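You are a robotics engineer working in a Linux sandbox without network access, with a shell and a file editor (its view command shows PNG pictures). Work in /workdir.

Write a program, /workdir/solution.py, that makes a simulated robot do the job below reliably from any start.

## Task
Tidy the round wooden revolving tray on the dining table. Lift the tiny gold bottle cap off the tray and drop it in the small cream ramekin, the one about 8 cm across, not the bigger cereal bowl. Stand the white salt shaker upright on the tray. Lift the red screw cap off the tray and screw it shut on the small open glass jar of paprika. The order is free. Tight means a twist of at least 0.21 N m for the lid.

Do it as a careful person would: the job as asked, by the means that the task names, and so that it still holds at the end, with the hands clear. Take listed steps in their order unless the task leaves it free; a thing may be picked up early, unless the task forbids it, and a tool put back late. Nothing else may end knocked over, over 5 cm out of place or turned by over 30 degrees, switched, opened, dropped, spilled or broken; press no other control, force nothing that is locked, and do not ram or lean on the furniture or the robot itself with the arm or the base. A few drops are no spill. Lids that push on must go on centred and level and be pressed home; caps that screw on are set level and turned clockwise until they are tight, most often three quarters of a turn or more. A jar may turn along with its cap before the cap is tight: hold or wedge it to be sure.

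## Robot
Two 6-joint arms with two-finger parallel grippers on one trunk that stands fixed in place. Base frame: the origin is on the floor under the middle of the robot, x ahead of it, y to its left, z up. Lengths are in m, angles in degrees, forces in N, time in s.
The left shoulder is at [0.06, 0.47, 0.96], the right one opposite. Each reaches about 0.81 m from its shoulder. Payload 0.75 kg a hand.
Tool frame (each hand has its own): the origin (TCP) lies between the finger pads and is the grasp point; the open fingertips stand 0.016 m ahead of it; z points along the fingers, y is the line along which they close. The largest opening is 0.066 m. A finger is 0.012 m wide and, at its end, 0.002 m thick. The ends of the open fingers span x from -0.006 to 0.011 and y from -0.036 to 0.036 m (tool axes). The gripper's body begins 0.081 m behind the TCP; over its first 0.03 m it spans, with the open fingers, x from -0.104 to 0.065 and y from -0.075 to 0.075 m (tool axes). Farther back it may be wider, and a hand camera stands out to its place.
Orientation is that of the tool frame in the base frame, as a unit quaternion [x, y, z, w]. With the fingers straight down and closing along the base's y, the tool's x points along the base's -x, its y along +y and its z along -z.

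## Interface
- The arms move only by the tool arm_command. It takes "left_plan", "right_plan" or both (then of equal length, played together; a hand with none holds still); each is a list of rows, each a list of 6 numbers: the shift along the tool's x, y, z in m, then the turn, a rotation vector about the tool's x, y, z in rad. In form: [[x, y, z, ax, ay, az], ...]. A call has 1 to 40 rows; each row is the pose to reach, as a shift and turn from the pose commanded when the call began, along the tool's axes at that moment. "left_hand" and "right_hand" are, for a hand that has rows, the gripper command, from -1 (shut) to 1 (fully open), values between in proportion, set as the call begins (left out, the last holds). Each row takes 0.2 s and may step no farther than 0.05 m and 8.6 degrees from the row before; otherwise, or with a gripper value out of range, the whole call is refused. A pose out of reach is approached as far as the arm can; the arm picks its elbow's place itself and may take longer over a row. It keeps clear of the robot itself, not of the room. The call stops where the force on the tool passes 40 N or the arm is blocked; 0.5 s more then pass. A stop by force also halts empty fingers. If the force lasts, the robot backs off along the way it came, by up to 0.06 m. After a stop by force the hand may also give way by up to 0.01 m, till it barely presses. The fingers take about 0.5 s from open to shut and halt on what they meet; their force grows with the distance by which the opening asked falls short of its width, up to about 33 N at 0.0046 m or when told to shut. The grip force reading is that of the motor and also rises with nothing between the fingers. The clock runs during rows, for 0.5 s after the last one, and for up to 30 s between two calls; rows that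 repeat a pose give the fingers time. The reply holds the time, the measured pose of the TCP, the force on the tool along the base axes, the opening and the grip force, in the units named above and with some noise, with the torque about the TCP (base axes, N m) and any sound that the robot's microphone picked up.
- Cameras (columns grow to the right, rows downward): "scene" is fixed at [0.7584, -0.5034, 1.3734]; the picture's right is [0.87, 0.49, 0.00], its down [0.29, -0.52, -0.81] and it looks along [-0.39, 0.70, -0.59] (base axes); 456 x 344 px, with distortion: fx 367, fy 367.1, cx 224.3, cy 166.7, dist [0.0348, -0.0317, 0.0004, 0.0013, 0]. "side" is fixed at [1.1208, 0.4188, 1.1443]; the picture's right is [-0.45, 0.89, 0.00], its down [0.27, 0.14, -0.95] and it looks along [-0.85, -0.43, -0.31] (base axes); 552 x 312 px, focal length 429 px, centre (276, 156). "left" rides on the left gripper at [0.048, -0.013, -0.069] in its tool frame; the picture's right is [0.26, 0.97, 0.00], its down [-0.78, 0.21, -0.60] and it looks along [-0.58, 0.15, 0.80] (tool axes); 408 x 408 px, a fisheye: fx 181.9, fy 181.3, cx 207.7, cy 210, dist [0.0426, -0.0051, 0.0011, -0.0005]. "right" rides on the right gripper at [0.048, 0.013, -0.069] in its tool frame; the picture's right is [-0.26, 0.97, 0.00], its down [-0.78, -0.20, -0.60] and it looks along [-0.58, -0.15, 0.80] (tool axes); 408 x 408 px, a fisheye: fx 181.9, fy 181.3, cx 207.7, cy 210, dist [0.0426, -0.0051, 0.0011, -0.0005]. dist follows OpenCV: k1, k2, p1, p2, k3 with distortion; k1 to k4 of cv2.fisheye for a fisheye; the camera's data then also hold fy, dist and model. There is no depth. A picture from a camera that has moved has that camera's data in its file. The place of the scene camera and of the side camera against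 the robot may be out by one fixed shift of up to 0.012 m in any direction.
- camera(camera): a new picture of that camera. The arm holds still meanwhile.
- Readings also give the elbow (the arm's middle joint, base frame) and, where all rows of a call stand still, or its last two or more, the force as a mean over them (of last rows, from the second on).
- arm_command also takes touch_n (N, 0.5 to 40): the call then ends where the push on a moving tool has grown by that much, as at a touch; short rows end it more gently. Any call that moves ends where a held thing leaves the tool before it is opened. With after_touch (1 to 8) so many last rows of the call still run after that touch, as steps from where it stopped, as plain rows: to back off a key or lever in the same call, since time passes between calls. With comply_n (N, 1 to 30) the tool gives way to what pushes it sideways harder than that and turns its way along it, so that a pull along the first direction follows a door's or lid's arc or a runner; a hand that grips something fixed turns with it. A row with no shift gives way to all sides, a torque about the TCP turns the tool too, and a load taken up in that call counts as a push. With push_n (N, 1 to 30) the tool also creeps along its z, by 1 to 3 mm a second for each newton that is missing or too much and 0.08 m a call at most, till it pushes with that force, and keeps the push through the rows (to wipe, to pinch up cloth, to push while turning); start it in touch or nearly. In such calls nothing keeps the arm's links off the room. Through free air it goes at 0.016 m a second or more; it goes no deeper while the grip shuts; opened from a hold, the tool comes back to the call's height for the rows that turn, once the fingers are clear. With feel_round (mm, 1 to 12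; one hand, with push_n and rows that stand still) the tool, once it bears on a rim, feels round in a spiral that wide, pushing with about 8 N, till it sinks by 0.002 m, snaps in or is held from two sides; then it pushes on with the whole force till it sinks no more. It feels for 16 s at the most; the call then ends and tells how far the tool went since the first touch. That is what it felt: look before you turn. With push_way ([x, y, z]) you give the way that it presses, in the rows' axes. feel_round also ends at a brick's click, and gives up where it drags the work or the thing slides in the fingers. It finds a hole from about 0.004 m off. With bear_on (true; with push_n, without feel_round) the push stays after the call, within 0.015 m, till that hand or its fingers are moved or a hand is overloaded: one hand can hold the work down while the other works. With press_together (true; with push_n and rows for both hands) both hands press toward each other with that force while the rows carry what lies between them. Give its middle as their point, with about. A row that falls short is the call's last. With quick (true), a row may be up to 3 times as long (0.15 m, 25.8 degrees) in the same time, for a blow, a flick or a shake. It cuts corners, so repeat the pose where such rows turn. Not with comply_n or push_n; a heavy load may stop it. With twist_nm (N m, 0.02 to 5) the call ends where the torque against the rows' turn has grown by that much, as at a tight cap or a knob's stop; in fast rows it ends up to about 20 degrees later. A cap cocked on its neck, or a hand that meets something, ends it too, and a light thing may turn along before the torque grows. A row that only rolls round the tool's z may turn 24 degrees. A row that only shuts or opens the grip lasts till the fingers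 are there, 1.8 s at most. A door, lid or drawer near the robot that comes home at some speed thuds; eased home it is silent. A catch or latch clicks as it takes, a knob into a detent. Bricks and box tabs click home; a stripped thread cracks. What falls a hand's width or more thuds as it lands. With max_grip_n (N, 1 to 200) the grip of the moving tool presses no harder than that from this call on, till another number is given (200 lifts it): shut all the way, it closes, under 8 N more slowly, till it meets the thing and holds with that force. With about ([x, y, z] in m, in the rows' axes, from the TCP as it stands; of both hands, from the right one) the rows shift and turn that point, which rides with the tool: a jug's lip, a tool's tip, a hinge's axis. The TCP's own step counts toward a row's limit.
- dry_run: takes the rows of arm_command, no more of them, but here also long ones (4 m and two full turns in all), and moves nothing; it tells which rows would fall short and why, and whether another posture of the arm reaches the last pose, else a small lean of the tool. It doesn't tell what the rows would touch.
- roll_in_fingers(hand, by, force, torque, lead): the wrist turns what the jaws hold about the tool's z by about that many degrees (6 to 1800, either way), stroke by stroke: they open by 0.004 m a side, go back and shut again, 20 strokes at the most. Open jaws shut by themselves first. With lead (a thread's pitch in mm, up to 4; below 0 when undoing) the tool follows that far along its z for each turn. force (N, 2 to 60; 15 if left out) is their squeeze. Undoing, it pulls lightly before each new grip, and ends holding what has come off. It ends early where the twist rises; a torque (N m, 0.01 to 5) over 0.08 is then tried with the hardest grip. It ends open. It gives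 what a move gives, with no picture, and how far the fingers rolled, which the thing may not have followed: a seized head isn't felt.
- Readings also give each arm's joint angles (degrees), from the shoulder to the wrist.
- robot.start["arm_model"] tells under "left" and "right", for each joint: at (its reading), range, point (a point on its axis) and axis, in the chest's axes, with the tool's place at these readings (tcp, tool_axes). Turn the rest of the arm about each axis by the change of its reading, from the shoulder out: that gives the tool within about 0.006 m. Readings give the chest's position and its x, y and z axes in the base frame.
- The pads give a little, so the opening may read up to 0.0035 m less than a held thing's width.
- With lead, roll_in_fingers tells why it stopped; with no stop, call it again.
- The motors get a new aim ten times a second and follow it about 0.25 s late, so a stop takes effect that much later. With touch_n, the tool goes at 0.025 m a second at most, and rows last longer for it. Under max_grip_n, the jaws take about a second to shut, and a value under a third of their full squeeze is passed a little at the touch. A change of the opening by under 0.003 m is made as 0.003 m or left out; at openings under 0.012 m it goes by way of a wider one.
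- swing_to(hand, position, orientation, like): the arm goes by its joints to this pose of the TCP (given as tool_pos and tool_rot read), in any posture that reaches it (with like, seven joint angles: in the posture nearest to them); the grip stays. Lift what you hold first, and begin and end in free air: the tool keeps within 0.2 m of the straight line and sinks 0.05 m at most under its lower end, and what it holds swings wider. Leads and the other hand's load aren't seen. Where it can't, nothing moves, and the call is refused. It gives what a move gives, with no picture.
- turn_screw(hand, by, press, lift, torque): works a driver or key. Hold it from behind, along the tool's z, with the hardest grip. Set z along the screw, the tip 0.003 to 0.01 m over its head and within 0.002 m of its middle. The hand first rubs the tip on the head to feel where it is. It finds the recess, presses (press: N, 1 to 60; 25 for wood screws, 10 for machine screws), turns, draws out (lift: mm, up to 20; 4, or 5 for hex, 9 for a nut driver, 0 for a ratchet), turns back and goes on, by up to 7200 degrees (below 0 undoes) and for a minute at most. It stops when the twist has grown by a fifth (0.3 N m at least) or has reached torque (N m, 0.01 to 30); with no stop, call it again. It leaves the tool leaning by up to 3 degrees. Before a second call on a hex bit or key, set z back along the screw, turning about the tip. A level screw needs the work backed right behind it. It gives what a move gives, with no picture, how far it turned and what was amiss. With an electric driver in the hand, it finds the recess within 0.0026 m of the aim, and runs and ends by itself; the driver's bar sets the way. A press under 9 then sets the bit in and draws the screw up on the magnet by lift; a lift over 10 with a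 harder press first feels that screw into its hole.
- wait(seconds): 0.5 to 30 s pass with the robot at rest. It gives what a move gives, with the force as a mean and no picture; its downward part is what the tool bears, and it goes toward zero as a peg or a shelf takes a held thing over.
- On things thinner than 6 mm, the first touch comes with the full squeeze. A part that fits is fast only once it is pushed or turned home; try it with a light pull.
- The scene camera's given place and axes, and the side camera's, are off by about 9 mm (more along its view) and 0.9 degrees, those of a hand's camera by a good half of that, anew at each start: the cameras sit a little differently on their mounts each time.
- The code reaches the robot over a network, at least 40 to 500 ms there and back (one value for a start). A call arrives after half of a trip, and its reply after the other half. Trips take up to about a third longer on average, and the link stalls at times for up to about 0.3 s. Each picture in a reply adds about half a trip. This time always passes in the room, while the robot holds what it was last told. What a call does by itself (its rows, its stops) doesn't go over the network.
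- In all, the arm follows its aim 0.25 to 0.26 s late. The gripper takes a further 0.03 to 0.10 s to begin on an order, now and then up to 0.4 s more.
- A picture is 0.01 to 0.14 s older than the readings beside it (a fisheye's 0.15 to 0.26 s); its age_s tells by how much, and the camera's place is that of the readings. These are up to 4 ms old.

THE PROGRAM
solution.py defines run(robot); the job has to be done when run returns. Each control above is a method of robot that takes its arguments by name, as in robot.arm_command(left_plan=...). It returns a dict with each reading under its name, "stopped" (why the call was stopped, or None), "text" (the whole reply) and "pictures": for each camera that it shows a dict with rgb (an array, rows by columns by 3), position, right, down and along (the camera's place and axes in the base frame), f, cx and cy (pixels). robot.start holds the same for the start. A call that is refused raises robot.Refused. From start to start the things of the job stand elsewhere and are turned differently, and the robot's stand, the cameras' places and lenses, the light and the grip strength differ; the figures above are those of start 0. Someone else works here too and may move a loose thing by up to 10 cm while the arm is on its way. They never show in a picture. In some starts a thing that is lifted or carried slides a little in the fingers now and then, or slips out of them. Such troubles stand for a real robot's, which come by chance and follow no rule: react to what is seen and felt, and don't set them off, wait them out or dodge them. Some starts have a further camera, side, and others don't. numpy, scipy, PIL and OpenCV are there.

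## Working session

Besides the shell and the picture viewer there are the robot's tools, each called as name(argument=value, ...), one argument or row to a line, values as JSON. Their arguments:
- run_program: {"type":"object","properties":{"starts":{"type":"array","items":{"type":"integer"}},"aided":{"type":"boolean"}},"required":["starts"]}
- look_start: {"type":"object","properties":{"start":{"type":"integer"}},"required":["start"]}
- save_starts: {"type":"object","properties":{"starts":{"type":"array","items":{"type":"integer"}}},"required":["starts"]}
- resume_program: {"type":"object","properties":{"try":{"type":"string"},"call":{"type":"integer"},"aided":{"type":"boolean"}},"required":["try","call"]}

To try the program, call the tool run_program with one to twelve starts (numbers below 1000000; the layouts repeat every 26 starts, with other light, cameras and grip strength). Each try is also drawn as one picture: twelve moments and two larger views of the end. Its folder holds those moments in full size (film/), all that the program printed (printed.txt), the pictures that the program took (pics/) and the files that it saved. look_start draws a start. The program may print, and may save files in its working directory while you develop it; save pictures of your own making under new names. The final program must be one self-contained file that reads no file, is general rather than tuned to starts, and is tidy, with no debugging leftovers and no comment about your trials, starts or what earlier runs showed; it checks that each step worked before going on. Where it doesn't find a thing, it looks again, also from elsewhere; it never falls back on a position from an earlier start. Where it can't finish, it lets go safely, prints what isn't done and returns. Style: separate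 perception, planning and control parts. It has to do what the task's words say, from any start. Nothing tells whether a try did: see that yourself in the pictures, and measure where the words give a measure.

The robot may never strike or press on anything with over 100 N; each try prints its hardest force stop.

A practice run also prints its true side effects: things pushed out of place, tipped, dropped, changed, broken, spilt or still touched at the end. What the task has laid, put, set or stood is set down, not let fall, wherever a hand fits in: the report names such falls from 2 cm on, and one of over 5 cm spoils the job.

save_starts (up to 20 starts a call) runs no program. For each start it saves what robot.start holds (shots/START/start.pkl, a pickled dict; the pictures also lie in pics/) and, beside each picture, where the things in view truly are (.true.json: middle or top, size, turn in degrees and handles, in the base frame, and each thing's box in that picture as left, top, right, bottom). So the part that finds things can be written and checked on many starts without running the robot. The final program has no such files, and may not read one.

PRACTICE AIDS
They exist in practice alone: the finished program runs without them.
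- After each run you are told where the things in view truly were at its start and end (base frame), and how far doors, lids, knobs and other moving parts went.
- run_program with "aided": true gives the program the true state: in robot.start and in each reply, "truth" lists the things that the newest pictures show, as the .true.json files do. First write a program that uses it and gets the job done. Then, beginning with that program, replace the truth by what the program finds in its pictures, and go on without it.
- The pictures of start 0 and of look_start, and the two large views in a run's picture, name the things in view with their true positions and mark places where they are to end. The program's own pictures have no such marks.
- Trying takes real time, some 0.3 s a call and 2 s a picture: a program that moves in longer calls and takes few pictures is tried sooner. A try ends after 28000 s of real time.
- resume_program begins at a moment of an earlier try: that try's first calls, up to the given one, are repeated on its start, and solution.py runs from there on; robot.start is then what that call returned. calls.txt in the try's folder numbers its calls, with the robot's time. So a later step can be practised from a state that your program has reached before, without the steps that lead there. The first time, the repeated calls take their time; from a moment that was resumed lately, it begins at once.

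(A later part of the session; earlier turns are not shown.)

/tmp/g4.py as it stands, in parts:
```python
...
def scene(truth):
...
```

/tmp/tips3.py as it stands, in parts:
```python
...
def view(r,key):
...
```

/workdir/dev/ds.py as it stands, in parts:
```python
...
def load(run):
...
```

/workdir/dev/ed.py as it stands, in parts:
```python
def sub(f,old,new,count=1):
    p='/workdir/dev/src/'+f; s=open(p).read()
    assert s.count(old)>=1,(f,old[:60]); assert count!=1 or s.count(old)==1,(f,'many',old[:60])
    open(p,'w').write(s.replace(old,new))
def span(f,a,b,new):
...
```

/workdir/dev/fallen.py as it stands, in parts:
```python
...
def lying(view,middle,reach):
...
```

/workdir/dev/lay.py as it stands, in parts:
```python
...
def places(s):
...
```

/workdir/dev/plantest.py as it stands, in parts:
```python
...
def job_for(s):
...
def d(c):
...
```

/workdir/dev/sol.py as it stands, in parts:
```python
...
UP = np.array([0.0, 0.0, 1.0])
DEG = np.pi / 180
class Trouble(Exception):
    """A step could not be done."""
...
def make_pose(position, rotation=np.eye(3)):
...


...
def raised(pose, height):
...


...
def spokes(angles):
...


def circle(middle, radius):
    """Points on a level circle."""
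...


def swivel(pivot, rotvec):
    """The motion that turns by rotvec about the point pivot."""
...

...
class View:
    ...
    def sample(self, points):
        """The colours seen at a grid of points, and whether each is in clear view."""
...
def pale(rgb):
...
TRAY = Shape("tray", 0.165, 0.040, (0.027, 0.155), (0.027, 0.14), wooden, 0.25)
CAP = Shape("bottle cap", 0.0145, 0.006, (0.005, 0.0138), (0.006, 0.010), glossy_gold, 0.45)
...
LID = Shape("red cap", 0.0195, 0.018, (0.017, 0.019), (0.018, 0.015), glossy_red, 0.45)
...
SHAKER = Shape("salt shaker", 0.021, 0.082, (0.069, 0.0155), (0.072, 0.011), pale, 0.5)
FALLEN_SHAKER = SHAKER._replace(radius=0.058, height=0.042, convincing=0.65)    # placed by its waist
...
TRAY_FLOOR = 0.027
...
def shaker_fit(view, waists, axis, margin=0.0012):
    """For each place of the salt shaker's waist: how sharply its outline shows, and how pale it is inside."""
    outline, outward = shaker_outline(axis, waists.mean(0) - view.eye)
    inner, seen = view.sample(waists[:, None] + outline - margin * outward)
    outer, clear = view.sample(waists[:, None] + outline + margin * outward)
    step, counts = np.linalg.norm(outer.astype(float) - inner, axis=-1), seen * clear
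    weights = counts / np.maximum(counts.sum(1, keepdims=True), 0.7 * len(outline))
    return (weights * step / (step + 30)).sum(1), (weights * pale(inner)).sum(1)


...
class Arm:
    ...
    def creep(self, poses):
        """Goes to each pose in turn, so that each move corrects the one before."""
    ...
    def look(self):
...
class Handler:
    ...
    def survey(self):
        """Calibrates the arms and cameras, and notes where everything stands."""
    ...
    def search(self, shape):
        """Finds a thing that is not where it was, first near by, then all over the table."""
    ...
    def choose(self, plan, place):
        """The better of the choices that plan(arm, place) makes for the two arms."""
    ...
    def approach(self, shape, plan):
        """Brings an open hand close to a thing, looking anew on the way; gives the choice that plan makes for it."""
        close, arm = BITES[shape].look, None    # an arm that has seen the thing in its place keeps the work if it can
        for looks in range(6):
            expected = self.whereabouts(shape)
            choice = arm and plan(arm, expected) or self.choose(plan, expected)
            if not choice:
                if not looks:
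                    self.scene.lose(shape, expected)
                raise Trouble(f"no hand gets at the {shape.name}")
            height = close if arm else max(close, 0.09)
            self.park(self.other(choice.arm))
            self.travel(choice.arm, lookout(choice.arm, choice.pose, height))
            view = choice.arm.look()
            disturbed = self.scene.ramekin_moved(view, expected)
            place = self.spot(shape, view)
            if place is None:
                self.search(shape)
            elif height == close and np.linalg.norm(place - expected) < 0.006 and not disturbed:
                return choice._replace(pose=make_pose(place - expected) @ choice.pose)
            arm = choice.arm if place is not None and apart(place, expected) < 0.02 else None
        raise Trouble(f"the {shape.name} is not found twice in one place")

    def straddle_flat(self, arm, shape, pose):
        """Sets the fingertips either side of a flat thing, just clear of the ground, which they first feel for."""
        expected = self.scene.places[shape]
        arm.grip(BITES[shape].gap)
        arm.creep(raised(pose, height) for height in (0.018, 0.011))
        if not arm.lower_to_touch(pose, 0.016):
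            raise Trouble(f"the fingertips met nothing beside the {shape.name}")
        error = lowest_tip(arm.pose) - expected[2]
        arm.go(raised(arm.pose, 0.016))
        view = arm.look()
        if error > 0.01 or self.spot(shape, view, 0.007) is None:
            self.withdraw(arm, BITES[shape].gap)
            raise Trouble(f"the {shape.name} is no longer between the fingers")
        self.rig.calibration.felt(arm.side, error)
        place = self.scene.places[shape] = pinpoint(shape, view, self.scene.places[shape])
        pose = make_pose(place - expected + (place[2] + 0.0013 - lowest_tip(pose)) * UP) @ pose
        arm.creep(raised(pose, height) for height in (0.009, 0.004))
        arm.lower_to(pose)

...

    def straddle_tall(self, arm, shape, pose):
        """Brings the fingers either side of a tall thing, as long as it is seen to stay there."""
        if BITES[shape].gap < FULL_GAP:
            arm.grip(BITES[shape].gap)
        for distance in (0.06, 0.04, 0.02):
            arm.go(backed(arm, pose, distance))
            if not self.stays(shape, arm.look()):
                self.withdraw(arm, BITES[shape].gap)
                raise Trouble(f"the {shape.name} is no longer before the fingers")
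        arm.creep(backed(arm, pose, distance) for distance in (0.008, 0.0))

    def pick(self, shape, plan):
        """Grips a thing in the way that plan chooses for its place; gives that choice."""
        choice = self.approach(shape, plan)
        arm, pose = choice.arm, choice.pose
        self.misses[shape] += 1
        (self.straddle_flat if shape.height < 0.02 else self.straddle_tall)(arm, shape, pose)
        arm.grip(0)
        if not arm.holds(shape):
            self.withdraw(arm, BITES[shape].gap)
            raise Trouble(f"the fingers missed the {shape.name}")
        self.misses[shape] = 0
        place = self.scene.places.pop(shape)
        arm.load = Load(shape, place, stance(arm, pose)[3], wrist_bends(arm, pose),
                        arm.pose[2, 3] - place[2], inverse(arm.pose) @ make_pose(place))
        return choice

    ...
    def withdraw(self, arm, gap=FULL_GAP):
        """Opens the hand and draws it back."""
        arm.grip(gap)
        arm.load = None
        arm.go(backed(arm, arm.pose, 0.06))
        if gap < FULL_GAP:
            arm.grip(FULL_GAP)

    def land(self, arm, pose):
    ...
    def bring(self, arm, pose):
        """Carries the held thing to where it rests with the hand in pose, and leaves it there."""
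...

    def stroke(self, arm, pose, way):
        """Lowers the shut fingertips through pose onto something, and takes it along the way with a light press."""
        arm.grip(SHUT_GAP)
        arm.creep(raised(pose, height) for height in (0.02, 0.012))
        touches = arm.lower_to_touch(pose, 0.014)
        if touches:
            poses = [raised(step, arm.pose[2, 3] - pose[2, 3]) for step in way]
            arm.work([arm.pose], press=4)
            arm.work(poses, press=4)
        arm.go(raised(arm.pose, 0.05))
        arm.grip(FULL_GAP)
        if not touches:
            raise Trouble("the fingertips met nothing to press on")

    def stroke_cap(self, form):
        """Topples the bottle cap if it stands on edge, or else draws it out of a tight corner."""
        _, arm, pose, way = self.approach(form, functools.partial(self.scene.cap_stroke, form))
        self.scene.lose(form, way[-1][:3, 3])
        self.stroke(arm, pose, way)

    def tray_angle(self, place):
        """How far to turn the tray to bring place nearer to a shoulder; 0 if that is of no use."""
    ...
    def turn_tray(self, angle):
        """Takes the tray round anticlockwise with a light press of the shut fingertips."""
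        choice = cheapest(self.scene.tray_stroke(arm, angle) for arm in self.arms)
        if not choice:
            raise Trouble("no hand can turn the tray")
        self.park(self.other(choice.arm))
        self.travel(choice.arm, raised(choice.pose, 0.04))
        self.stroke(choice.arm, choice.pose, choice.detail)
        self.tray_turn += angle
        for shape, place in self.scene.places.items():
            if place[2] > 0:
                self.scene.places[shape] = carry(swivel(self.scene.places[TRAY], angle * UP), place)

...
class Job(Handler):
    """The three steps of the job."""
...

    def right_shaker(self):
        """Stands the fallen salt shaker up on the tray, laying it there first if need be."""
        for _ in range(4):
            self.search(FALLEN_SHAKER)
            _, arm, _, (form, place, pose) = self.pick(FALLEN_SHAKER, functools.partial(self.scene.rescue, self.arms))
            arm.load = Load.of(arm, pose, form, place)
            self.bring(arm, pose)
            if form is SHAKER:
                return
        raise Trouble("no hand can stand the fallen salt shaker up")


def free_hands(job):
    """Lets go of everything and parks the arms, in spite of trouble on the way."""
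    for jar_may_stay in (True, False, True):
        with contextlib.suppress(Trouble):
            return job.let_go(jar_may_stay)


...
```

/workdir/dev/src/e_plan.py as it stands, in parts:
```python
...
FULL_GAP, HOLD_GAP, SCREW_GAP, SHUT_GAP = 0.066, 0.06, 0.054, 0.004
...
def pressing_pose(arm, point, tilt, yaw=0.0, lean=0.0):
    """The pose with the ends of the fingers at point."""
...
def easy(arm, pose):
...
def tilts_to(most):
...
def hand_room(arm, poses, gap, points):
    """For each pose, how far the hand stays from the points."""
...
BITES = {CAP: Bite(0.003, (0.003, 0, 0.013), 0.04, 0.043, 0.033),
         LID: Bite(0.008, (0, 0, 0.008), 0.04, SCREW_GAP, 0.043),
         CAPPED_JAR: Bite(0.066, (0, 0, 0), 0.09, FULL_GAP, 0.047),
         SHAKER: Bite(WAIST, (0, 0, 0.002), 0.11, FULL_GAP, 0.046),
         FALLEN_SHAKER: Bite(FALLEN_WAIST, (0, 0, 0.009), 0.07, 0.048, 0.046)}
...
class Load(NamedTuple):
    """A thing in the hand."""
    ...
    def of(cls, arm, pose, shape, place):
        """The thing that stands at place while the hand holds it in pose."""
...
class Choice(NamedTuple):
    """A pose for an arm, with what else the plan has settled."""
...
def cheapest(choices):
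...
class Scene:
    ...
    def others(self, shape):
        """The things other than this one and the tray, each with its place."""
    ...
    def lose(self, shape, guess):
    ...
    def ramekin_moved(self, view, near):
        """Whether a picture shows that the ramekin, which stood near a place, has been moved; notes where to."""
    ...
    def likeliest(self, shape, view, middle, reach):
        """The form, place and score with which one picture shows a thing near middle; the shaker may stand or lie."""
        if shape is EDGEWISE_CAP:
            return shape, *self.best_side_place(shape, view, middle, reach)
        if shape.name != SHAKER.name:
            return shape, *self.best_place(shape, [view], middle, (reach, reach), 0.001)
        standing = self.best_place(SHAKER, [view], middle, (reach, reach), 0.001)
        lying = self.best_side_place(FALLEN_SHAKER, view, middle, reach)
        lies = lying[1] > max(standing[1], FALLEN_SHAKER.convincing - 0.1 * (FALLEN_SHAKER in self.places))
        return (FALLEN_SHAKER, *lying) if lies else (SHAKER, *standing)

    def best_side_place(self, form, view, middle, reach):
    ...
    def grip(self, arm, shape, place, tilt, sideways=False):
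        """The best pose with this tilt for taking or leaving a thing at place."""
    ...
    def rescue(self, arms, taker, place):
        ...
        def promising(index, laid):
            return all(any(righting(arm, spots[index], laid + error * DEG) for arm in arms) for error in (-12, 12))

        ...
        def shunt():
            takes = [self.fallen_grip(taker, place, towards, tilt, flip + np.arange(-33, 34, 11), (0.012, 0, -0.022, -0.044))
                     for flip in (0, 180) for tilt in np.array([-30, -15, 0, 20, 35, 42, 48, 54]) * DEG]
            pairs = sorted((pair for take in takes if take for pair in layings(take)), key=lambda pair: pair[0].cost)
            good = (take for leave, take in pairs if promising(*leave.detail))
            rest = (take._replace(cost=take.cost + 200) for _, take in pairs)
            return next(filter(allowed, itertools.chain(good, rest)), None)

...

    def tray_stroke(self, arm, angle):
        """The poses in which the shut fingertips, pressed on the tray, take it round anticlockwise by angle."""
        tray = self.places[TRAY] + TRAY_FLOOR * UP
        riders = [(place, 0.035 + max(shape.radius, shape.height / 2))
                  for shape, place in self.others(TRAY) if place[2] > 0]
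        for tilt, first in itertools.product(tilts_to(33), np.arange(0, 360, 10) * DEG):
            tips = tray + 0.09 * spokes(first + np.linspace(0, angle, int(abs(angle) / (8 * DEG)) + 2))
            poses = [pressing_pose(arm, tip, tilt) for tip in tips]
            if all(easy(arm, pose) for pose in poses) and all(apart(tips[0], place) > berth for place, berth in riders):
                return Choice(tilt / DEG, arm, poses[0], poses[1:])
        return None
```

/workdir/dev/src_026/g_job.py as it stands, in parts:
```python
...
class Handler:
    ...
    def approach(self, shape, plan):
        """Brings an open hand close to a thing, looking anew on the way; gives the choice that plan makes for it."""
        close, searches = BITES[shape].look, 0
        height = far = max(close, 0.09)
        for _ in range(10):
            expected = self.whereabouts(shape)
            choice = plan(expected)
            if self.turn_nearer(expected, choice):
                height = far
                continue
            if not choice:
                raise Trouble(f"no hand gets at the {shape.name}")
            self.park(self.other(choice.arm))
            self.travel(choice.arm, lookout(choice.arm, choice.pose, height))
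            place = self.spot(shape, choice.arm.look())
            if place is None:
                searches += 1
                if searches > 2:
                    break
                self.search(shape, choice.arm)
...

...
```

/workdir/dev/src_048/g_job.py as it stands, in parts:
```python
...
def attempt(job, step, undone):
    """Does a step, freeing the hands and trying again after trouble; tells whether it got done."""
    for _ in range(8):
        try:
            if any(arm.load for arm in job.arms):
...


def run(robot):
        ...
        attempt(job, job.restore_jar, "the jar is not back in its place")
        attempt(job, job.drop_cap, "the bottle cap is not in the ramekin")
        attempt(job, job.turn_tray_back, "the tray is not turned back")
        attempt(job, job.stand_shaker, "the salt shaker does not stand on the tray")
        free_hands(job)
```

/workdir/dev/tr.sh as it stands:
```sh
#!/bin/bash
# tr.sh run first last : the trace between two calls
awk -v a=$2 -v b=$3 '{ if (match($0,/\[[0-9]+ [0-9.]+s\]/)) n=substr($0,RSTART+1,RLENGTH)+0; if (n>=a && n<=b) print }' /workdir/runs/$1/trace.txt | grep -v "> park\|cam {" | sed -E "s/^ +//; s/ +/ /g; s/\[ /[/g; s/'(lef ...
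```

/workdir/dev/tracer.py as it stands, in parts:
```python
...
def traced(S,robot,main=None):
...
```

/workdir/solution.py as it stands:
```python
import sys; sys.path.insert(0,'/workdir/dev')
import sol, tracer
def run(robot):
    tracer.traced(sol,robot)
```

```bash
cd /workdir; cat > /tmp/slides.py <<'E'
import glob,re,pickle,numpy as np
from scipy.spatial.transform import Rotation as R
N=0
for f in sorted(glob.glob('/workdir/runs/0[2-4]*/trace.txt')):
    run=f.split('/')[-2]
    if int(run[:3])<26: continue
    try: D=pickle.load(open(f[:-9]+'log.pkl','rb'))['log']
    except Exception: continue
    if 'truth' not in D[0][2]: continue
    st={}; held={}
    for i,(n,kw,r) in enumerate(D):
        st.update(r); T={x['name']:x for x in r.get('truth') or []}
        for s in ('left','right'):
            h=kw.get(s+'_hand'); p=np.array(st[s+'_tool_pos']); M=R.from_quat(st[s+'_tool_rot']).as_matrix(); g=st[s+'_finger_gap']
            if h==-1.0 and g>0.015:
                c=[(np.linalg.norm(np.array(x['centre'])-p),k) for k,x in T.items() if k in('salt shaker','lid','bottle cap','spice jar')]
                if c and min(c)[0]<0.045: k=min(c)[1]; held[s]=[k,M.T@(np.array(T[k]['centre'])-p),[],i,g]; N+=k=='salt shaker'
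            elif s in held and (h is not None or g<0.01):
                k,o,H,i0,g0=held.pop(s)
                if H and max(abs(x[1]) for x in H)>(5 if k!='lid' else 7) and k!='spice jar': print(run,k,i0,'g%.1f'%(1000*g0),' '.join('%d:%d/g%.1f/t%s'%x for x in H[:7]),'LOST' if g<0.01 else '')
            elif s in held and held[s][0] in T and n=='arm_command':
                k,o,H=held[s][:3]; d=np.array(T[k]['centre'])-p-M@o; H.append((i,round(1000*d[2]),1000*g,T[k].get('tilt')))
print(N)
E
python3 /tmp/slides.py | cut -c1-190 | head -60
```

```text
026_start17 salt shaker 227 g31.9 228:-1/g31.9/t1 229:6/g31.9/t0 230:6/g31.9/t0 231:6/g31.9/t0 232:6/g31.9/t0 233:5/g31.9/t1 234:6/g31.9/t1 
027_start10 salt shaker 222 g29.7 223:0/g29.7/t0 224:-12/g28.6/t68 225:-12/g28.6/t68 226:-12/g28.6/t67 227:-12/g28.6/t67 228:-13/g28.6/t67 229:-12/g28.6/t66 
027_start17 salt shaker 263 g31.3 264:-1/g31.3/t0 265:5/g31.3/t0 266:6/g31.3/t1 267:5/g31.3/t1 268:5/g31.3/t0 269:6/g31.3/t0 270:6/g31.3/t0 
031_start6 bottle cap 255 g27.6 256:0/g27.6/t0 257:4/g26.2/t22 258:5/g26.2/t30 259:6/g26.2/t30 261:6/g26.2/t30 262:6/g26.2/t31 263:6/g26.2/t31 
034_start162 bottle cap 243 g27.7 244:1/g27.7/t0 245:5/g27.7/t21 246:5/g27.7/t29 247:6/g27.7/t29 249:5/g27.7/t30 250:5/g27.7/t30 251:5/g27.7/t30 
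034_start172 salt shaker 233 g31.9 234:0/g31.9/t1 235:-2/g31.6/t0 236:-22/g29.9/t17 237:-22/g29.9/t20 238:-21/g29.9/t19 239:-21/g29.9/t19 240:-21/g29.9/t19 
034_start173 bottle cap 210 g25.7 211:0/g25.7/t0 212:-2/g25.7/t4 213:-7/g25.7/t27 214:-7/g25.7/t27 216:-8/g25.7/t28 217:-8/g25.7/t28 218:-7/g25.7/t28 
034_start173 salt shaker 255 g30.3 256:-1/g30.3/t2 257:5/g30.3/t1 258:6/g30.3/t1 259:5/g30.3/t1 260:5/g30.3/t1 261:6/g30.3/t1 262:5/g30.3/t1 
035_start174 salt shaker 133 g29.9 134:-1/g29.9/t2 135:-13/g29.9/t37 136:-13/g29.9/t37 137:-13/g29.9/t37 
035_start175 salt shaker 136 g31.0 137:0/g31.0/t0 138:7/g30.4/t38 139:6/g30.4/t38 140:7/g30.4/t38 
036_start175 salt shaker 134 g30.7 135:0/g30.7/t0 136:8/g30.7/t38 137:8/g30.7/t38 138:9/g30.7/t38 
036_start175 salt shaker 171 g30.1 172:0/g30.1/t95 173:-5/g30.1/t53 174:5/g30.1/t14 175:5/g30.1/t14 176:6/g30.1/t14 177:6/g30.1/t14 178:6/g30.1/t14 
036_start178 salt shaker 203 g31.0 204:0/g31.0/t1 205:-8/g31.0/t38 206:-9/g31.0/t38 207:-8/g31.0/t38 
037_start175 salt shaker 136 g31.0 137:-1/g31.0/t0 138:9/g31.0/t39 139:8/g31.0/t38 140:9/g31.0/t39 
037_start175 salt shaker 209 g30.4 210:-2/g30.4/t95 211:15/g30.4/t3 212:15/g30.4/t3 213:15/g30.4/t3 214:15/g30.4/t3 215:15/g30.4/t3 216:15/g30.4/t3 
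037_start175 salt shaker 237 g30.4 238:0/g30.4/t0 239:7/g30.4/t38 240:7/g30.4/t38 241:7/g30.4/t38 
037_start175 salt shaker 311 g30.1 312:-1/g30.1/t95 313:13/g29.5/t3 314:12/g29.5/t2 315:13/g29.5/t2 316:13/g29.5/t3 317:13/g29.5/t3 318:12/g29.5/t2 
037_start180 salt shaker 150 g30.1 151:1/g30.1/t1 152:7/g30.1/t37 153:7/g30.1/t38 154:6/g30.1/t38 
037_start181 salt shaker 129 g30.5 130:0/g30.5/t0 131:-13/g30.5/t38 132:-13/g30.5/t39 133:-13/g30.5/t38 
040_start199 bottle cap 192 g25.7 193:1/g25.7/t1 194:-3/g25.7/t5 195:-9/g25.7/t27 196:-8/g25.7/t28 198:-8/g25.7/t28 199:-9/g25.7/t28 200:-8/g25.7/t28 
041_start214 bottle cap 250 g27.5 251:0/g27.5/t0 252:4/g27.5/t21 253:5/g27.5/t30 254:5/g27.5/t29 256:6/g27.5/t30 257:5/g27.5/t30 258:5/g27.5/t30 
042_start220 bottle cap 71 g25.9 72:0/g25.9/t0 73:0/g25.9/t1 74:-8/g25.9/t1 75:-8/g25.9/t0 76:-9/g25.9/t1 77:-8/g25.9/t1 78:-8/g25.9/t1 
042_start220 bottle cap 112 g25.9 113:0/g25.9/t1 114:6/g25.9/t33 115:7/g25.9/t33 117:6/g25.9/t33 119:6/g25.9/t33 121:0/g25.9/t1 122:1/g25.9/t1 
042_start225 bottle cap 67 g27.4 68:-1/g27.4/t1 69:0/g27.4/t0 70:9/g27.4/t2 71:9/g27.4/t1 72:9/g27.4/t0 73:9/g27.4/t1 74:9/g27.4/t0 
043_start220 bottle cap 65 g25.9 66:0/g25.9/t1 67:-1/g25.9/t1 68:-7/g25.9/t1 69:-8/g25.9/t0 70:-8/g25.9/t0 71:-8/g25.9/t0 72:-8/g25.9/t0 
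043_start220 bottle cap 108 g25.9 109:1/g25.9/t2 112:-7/g25.9/t87 113:-7/g25.9/t87 114:0/g25.9/t2 115:0/g25.9/t2 116:0/g25.9/t2 117:0/g25.9/t2 
043_start222 bottle cap 159 g25.7 160:-1/g25.7/t1 163:-7/g25.4/t87 164:-7/g25.4/t88 165:-7/g25.4/t88 166:-7/g25.4/t88 167:-7/g25.4/t88 168:-7/g25.4/t88 
045_start175 salt shaker 337 g30.6 338:-1/g30.4/t95 339:14/g30.6/t0 340:14/g30.6/t0 341:14/g30.6/t0 342:14/g30.6/t0 343:14/g30.6/t0 344:14/g30.6/t0 
048_start11 salt shaker 285 g27.7 286:0/g27.7/t0 287:-30/g27.3/t19 288:-31/g24.6/t20 LOST
145
```

```bash
cd /workdir/dev; cat replay.py | head -40; cat > /tmp/e3.py <<'E'
from ed import *
f='d_find.py'
sub(f,'''    inner, seen = view.sample(waists[:, None] + outline - margin * outward)
    outer, clear = view.sample(waists[:, None] + outline + margin * outward)
''','''    (core, _), (inner, seen), (outer, clear) = (view.sample(waists[:, None] + outline + out * outward)
                                                for out in (-0.007, -margin, margin))
''')
sub(f,'(weights * pale(inner)).sum(1)','(weights * pale(core)).sum(1)')
f='e_plan.py'
sub(f,'''        lies = lying[1] > max(standing[1], FALLEN_SHAKER.convincing - 0.1 * (FALLEN_SHAKER in self.places))
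        return (FALLEN_SHAKER, *lying) if lies else (SHAKER, *standing)
''','''        lies = lying[1] > max(standing[1], 0.88 * FALLEN_SHAKER.convincing)
        return (FALLEN_SHAKER, *lying) if lies else (SHAKER, *standing)
''')
sub(f,'for error in (-12, 12))','for error in (0, -12, 12))')
sub(f,'np.array([-30, -15, 0, 20, 35, 42, 48, 54])','np.array([-30, -15, 0, 20, 35, 42, 47, 51, 54, 57])')
f='g_job.py'
sub(f,'''            view = choice.arm.look()
            disturbed = self.scene.ramekin_moved(view, expected)
''','''            view, towards = choice.arm.look(), self.scene.headings.get(shape, 0.0)
            disturbed = self.scene.ramekin_moved(view, expected)
''')
sub(f,'''                return choice._replace(pose=make_pose(place - expected) @ choice.pose)
''','''                turned = swivel(expected, (self.scene.headings.get(shape, 0.0) - towards) * UP)
                return choice._replace(pose=make_pose(place - expected) @ turned @ choice.pose)
''')
span(f,'    def straddle_flat(','        arm.creep(raised(pose, height) for height in (0.018, 0.011))','''    def straddle_flat(self, arm, shape, pose, gap):
        """Sets the fingertips either side of a flat thing, just clear of the ground, which they first feel for."""
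        expected = self.scene.places[shape]
        arm.grip(gap)
''')
sub(f,'''            self.withdraw(arm, BITES[shape].gap)
            raise Trouble(f"the {shape.name} is no longer between''','''            self.withdraw(arm, gap)
            raise Trouble(f"the {shape.name} is no longer between''')
sub(f,'def straddle_tall(self, arm, shape, pose):','def straddle_tall(self, arm, shape, pose, gap):')
sub(f,'''        if BITES[shape].gap < FULL_GAP:
            arm.grip(BITES[shape].gap)
''','''        if gap < FULL_GAP:
            arm.grip(gap)
''')
sub(f,'''                self.withdraw(arm, BITES[shape].gap)
                raise Trouble(f"the {shape.name} is no longer before''','''                self.withdraw(arm, gap)
                raise Trouble(f"the {shape.name} is no longer before''')
sub(f,'self.straddle_tall)(arm, shape, pose)','self.straddle_tall)(arm, shape, pose, choice.gap)')
sub(f,'''            self.withdraw(arm, BITES[shape].gap)
            raise Trouble(f"the fingers missed the {shape.name}")''','''            self.withdraw(arm, choice.gap)
            raise Trouble(f"the fingers missed the {shape.name}")''')
sub(f,'''        self.withdraw(arm, BITES[shape].gap)
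        if not stands:''','''        self.withdraw(arm, max(BITES[shape].gap, arm.gap + 0.015))
        if not stands:''')
sub(f,'''        _, arm, pose, way = self.approach(form, functools.partial(self.scene.cap_stroke, form))
        self.scene.lose(form, way[-1][:3, 3])
        self.stroke(arm, pose, way)
''','''        choice = self.approach(form, functools.partial(self.scene.cap_stroke, form))
        self.scene.lose(form, choice.detail[-1][:3, 3])
        self.stroke(choice)
''')
sub(f,'''    def stroke(self, arm, pose, way):
        """Lowers the shut fingertips through pose onto something, and takes it along the way with a light press."""
''','''    def stroke(self, choice):
        """Lowers the shut fingertips through the pose onto something; with a light press, takes it along the detail."""
        arm, pose, way = choice.arm, choice.pose, choice.detail
''')
sub(f,'self.stroke(choice.arm, choice.pose, choice.detail)','self.stroke(choice)')
span(f,'    def right_shaker(','\n\ndef free_hands','''    def right_shaker(self):
        """Stands the fallen salt shaker up on the tray, laying it there first if need be."""
        plan = functools.partial(self.scene.rescue, self.arms)
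        for _ in range(5):
            self.search(FALLEN_SHAKER)
            place = self.scene.places[FALLEN_SHAKER]
            if self.tray_angle(place) and not self.choose(plan, place):
                self.turn_tray(self.tray_angle(place))
                continue
            choice = self.pick(FALLEN_SHAKER, plan)
            form, place, pose = choice.detail
            choice.arm.load = Load.of(choice.arm, pose, form, place)
            self.bring(choice.arm, pose)
            if form is SHAKER:
                return
        raise Trouble("no hand can stand the fallen salt shaker up")
''')
E
PYTHONPATH=/workdir/dev:$PYTHONPATH python3 /tmp/e3.py; ./build.sh; grep -n "_, _, \|_, arm" sol.py
```

```text
import sys,pickle,importlib; sys.path.insert(0,'/workdir/dev')
import numpy as np
class Done(BaseException): pass
class Replay:
    class Refused(Exception): pass
    def __init__(s,run,upto=10**9):
        s.log=pickle.load(open(f'/workdir/runs/{run}/log.pkl','rb'))['log']; s.start=s.log[0][2]; s.i=0; s.upto=upto
    def __getattr__(s,n):
        def g(**kw):
            s.i+=1
            if s.i>=min(len(s.log),s.upto+1): raise Done()
            assert s.log[s.i][0]==n,(s.i,n,s.log[s.i][0])
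            return s.log[s.i][2]
        return g
289:        features = [self._features(view) for _, _, view in shots]
722:    _, _, _, tilt, yaw, _ = stance(arm, pose)
1650:        return [view for _, _, view in shots]
```

```bash
cd /workdir/dev; cat > /tmp/e4.py <<'E'
from ed import *
f='e_plan.py'
s=open('/workdir/dev/src/'+f).read(); a=s.index('    def tray_stroke(')
open('/workdir/dev/src/'+f,'w').write(s[:a]+'''    def tray_stroke(self, arm, angle):
        """The poses in which the shut fingertips, pressed on the tray, take it round anticlockwise by angle."""
        tray, parts = self.places[TRAY] + TRAY_FLOOR * UP, np.linspace(0, angle, int(abs(angle) / (8 * DEG)) + 2)
        riders = [circle(place + shape.height * UP, share * shape.radius)
                  for shape, place in self.others(TRAY) if place[2] > 0 for share in (0.3, 1.0)]
        for radius, tilt, first in itertools.product((0.09, 0.115), tilts_to(33), np.arange(0, 360, 10) * DEG):
            poses = [pressing_pose(arm, tip, tilt) for tip in tray + radius * spokes(first + parts)]
            if all(easy(arm, pose) for pose in poses):
                riding = [swivel(tray, -part * UP) @ pose for part, pose in zip(parts, poses)]
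                if all(hand_room(arm, riding, SHUT_GAP, rider).min() > 0.025 for rider in riders):
                    return Choice(tilt / DEG, arm, poses[0], poses[1:])
        return None


''')
f='g_job.py'
sub(f,'''        attempt(job, job.drop_cap, "the bottle cap is not in the ramekin")
        attempt(job, job.turn_tray_back, "the tray is not turned back")
        attempt(job, job.stand_shaker, "the salt shaker does not stand on the tray")
''','''        for step, undone in ((job.drop_cap, "the bottle cap is not in the ramekin"),
                             (job.stand_shaker, "the salt shaker does not stand on the tray")):
            attempt(job, step, undone)
            attempt(job, job.turn_tray_back, "the tray is not turned back")
''')
sub(f,'    for _ in range(8):\n        try:','    for _ in range(10):\n        try:')
E
PYTHONPATH=/workdir/dev:$PYTHONPATH python3 /tmp/e4.py; ./build.sh; tail -c 300 src/e_plan.py | cat -A | tail -5
cat > /tmp/ts.py <<'E'
from plantest import *
for s in (0,4,5,14,17,18,2,1):
    j=job_for(s); S=j.scene; o=[]
    for ang in (90,-90,50):
        o.append(d(cheapest(S.tray_stroke(a,ang*DEG) for a in j.arms)))
    del S.places[LID]; del S.places[CAP]; S.places[SHAKER]=S.places[TRAY]+TRAY_FLOOR*UP
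    for ang in (90,-90):
        o.append(d(cheapest(S.tray_stroke(a,ang*DEG) for a in j.arms)))
    print(s,o)
E
PYTHONPATH=/workdir/dev:$PYTHONPATH python3 /tmp/ts.py
```

```text
                if all(hand_room(arm, riding, SHUT_GAP, rider).min() > 0.025 for rider in riders):$
                    return Choice(tilt / DEG, arm, poses[0], poses[1:])$
        return None$
$
$
0 ['l t12 y  -0 c12', 'r t30 y  -0 c30', 'l t 6 y  -0 c 6', 'l t12 y  -0 c12', 'l t12 y  -0 c12']
4 ['l t 0 y  -0 c 0', 'l t15 y  -0 c15', 'l t 0 y  -0 c 0', 'l t 9 y  -0 c 9', 'l t 9 y   0 c 9']
5 ['l t12 y  -0 c12', 'r t24 y  -0 c24', 'l t 6 y  -0 c 6', 'l t12 y  -0 c12', 'l t12 y  -0 c12']
14 ['l t21 y  -0 c21', 'r t30 y  -0 c30', 'l t21 y  -0 c21', 'l t15 y  -0 c15', 'l t15 y  -0 c15']
17 ['l t15 y   0 c15', 'l t30 y  -0 c30', 'l t 9 y   0 c 9', 'l t15 y   0 c15', 'l t15 y   0 c15']
18 ['l t 9 y   0 c 9', 'l t30 y  -0 c30', 'l t 3 y  -0 c 3', 'l t 9 y   0 c 9', 'l t 9 y   0 c 9']
2 ['l t 3 y   0 c 3', 'l t 0 y  -0 c 0', 'l t 3 y   0 c 3', 'l t 9 y  -0 c 9', 'l t 9 y  -0 c 9']
1 ['r t 0 y  -0 c 0', 'r t 0 y  -0 c 0', 'r t 0 y  -0 c 0', 'r t 9 y  -0 c 9', 'r t 9 y  -0 c 9']
```

```bash
cd /workdir; cat > dev/exp7.py <<'E'
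"""dev: only the salt shaker, from a resumed moment"""
import sys; sys.path.insert(0,'/workdir/dev')
import sol as S, tracer, numpy as np
from sol import *
def main(rec):
    job=Job(rec)
    for a in job.arms: a.grip(FULL_GAP)
    job.survey(); sc=job.scene
    for k in (LID,CAP): sc.places.pop(k,None)
    t=rec.truth['salt shaker']; sc.lose(SHAKER,np.array(t['centre'])+(0.03,-0.03,0)); print('[%d] lies'%len(rec.log),t['centre'],t.get('tilt'))
    ok=attempt(job,job.stand_shaker,'shaker'); t=rec.truth['salt shaker']; print('[%d] ->'%len(rec.log),ok,t['centre'],t.get('tilt'))
    free_hands(job)
def run(robot): tracer.traced(S,robot,main)
E
cp dev/exp7.py solution.py; dev/tr.sh 045_start215 210 218 | head -20;  dev/tr.sh 048_start239 284 292 | head -20
```

```text
[210 341.5s] arm2 {h: -1.0} r p[640.9 -113.7 59.5] t42 y0 l-0 F[-21 -12 4] T0.11 g31.0 
= pick -> Choice(52 right t42 y0)
= fetch -> Choice(52 right t42 y0)
> set_down(right [477.5 104.6 27. ])
> bring(right P[476.7 103.6 86.5])
[211 343.3s] arm4 r p[641.1 -115. 74.5] t42 y0 l-0 F[0 0 -11] T0.02 g31.0 
[212 346.0s] arm6 r p[605.3 -49.2 124.4] t42 y0 l-0 F[-9 -6 -2] T0.10 g0.0 STOP stopped in row 6 (right hand): the held thing left
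TROUBLE in bring(right P[476.7 103.6 86.5]): a move was stopped (stopped in row 6 (right hand): the held thing left the tool; the 
> let_go()
[213 347.0s] arm1 r p[606.5 -48.8 126.1] t43 y0 l-0 F[2 2 -9] T-0.06 g0.0 
[214 348.6s] arm2 {h: 1.0} r p[607. -48.2 128.7] t43 y1 l-0 F[8 8 -7] T0.05 g65.9 
[215 350.4s] arm5 r p[586.7 -65.3 203.1] t45 y1 l-1 F[21 16 -2] T-0.10 g65.9 
[216 354.2s] arm15 r p[318.1 -464.4 334.4] t4 y0 l1 F[13 2 5] T-0.03 g65.9 
[217 355.6s] arm3 r p[309.2 -470.3 325.3] t-0 y0 l1 F[0 0 4] T0.05 g65.9 
> stand_shaker()
> look_round(tray)
[218 359.1s] arm13 l p[497.8 135.4 195. ] t0 y1 l0 F[-21 17 -6] T-0.03 g65.6 
[284 403.7s] arm3 r p[628.8 -146.2 59.8] t39 y45 l0 F[-24 -10 4] T0.10 g66.0 
[285 405.0s] arm2 {h: -1.0} r p[629.7 -145.4 60.2] t39 y45 l0 F[-14 -6 5] T0.05 g30.1 
= pick -> Choice(51 right t39 y45)
= fetch -> Choice(51 right t39 y45)
> set_down(right [563.3 19.1 27. ])
> bring(right P[562.4 18.2 87.2])
[286 407.5s] arm6 r p[626.6 -146.4 111.8] t39 y45 l1 F[-18 -6 -1] T0.08 g0.0 STOP stopped in row 6 (right hand): the held thing le
TROUBLE in bring(right P[562.4 18.2 87.2]): a move was stopped (stopped in row 6 (right hand): the held thing left the tool; the c
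> let_go(True)
[287 408.3s] arm1 r p[626.9 -146. 112.7] t39 y45 l1 F[10 3 -5] T0.08 g0.0 
[288 410.2s] arm2 {h: 1.0} r p[627.8 -146. 113.2] t39 y45 l0 F[3 2 0] T0.09 g65.7 
[289 412.0s] arm5 r p[623.3 -169.2 179.5] t40 y46 l-1 F[29 11 -2] T-0.04 g65.7 
[290 415.5s] arm14 r p[314.6 -468.3 334.3] t3 y1 l1 F[13 0 5] T0.05 g65.7 
[291 416.7s] arm3 r p[309.5 -471.1 332.1] t1 y-0 l0 F[2 -1 5] T0.04 g65.7 
> stand_shaker()
> look_round(tray)
[292 420.6s] arm16 l p[592.4 45.7 189.4] t38 y0 l-0 F[-23 19 -2] T0.06 g65.7 
```

resume_program(
  try="048_start232",
  call=212,
  aided=true,
)

```text
start 232: the program ran to its end; ended at 603 s after 150 calls; force stops 0; side effects: none; picture: runs/049_start232/film.png
truly, at the start (base frame, m): bottle cap middle [0.518, 0.068, 0.78], turned 57.0 degrees; ramekin middle [0.343, 0.428, 0.77], turned -136.0 degrees; salt shaker middle [0.588, -0.079, 0.791], turned -83.0 degrees; middle of the revolving tray top [0.47, 0.167, 0.777], turned 45.0 degrees; spice jar middle [0.268, 0.18, 0.8], turned 154.0 degrees; lid middle [0.385, 0.181, 0.786], turned 45.0 degrees; revolving tray top middle [0.47, 0.167, 0.772], turned to -0.0 degrees (shut 0.0, open 360.0)
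truly, at the end (base frame, m): bottle cap middle [0.337, 0.427, 0.759], turned 109.0 degrees; ramekin middle [0.343, 0.428, 0.77], turned -136.0 degrees; salt shaker middle [0.516, 0.173, 0.818], turned -172.0 degrees; middle of the revolving tray top [0.47, 0.167, 0.777], turned 53.0 degrees; spice jar middle [0.267, 0.181, 0.8], turned 153.0 degrees; lid middle [0.267, 0.181, 0.845], turned 126.0 degrees
truly, parts that move: revolving tray top turns from 0 (shut) to 360 (open) degrees: -0 at the start, -0 to 9.7 on the way, 8.1 at the end
[40] lies [0.609, 0.023, 0.768] 95
[45] T: the salt shaker has fallen over
[70] T: the salt shaker is no longer before the fingers
[149] -> True [0.516, 0.173, 0.818] 0
calls 151 pics 46 time 603
```

```bash
cd /workdir; ls; ls dev; cat solution.py | head -50; wc -l dev/src/*.py
```

```text
dev
pics
runs
shots
solution.py
start0
__pycache__
beside.py
build.sh
captest.py
colours.py
crop.py
devsol.py
ds.py
ed.py
edge.pkl
epi.py
errfit.py
exp.py
exp2.py
exp3.py
exp4.py
exp5.py
exp6.py
exp7.py
fallen.py
geo.py
h2.py
h3.py
holdmap.py
jt.py
kin0.py
lag.py
lag2.py
lay.py
lib0.py
mont.py
ortho.py
pecks.py
plantest.py
ram.pkl
rec.py
replay.py
rescuetest.py
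rimtest.py
s1.png
s2.png
seats.py
sfm.py
sfm_005_start1.pkl
sfm_005_start28.pkl
sfm_005_start7.pkl
sheet.py
sol.py
sol_019.py
sol_020.py
src
src_020
src_026
src_034
src_038
src_041
src_044
src_048
study.py
summary.py
surv.pkl
survey2.py
survtest.py
tl.py
tr.sh
tracer.py
verdict.py
"""dev: only the salt shaker, from a resumed moment"""
import sys; sys.path.insert(0,'/workdir/dev')
import sol as S, tracer, numpy as np
from sol import *
def main(rec):
    job=Job(rec)
    for a in job.arms: a.grip(FULL_GAP)
    job.survey(); sc=job.scene
    for k in (LID,CAP): sc.places.pop(k,None)
    t=rec.truth['salt shaker']; sc.lose(SHAKER,np.array(t['centre'])+(0.03,-0.03,0)); print('[%d] lies'%len(rec.log),t['centre'],t.get('tilt'))
    ok=attempt(job,job.stand_shaker,'shaker'); t=rec.truth['salt shaker']; print('[%d] ->'%len(rec.log),ok,t['centre'],t.get('tilt'))
    free_hands(job)
def run(robot): tracer.traced(S,robot,main)
    28 dev/src/a_head.py
   132 dev/src/b_geom.py
   199 dev/src/c_cam.py
   288 dev/src/d_find.py
   660 dev/src/e_plan.py
   288 dev/src/f_ctrl.py
   673 dev/src/g_job.py
  2268 total
```

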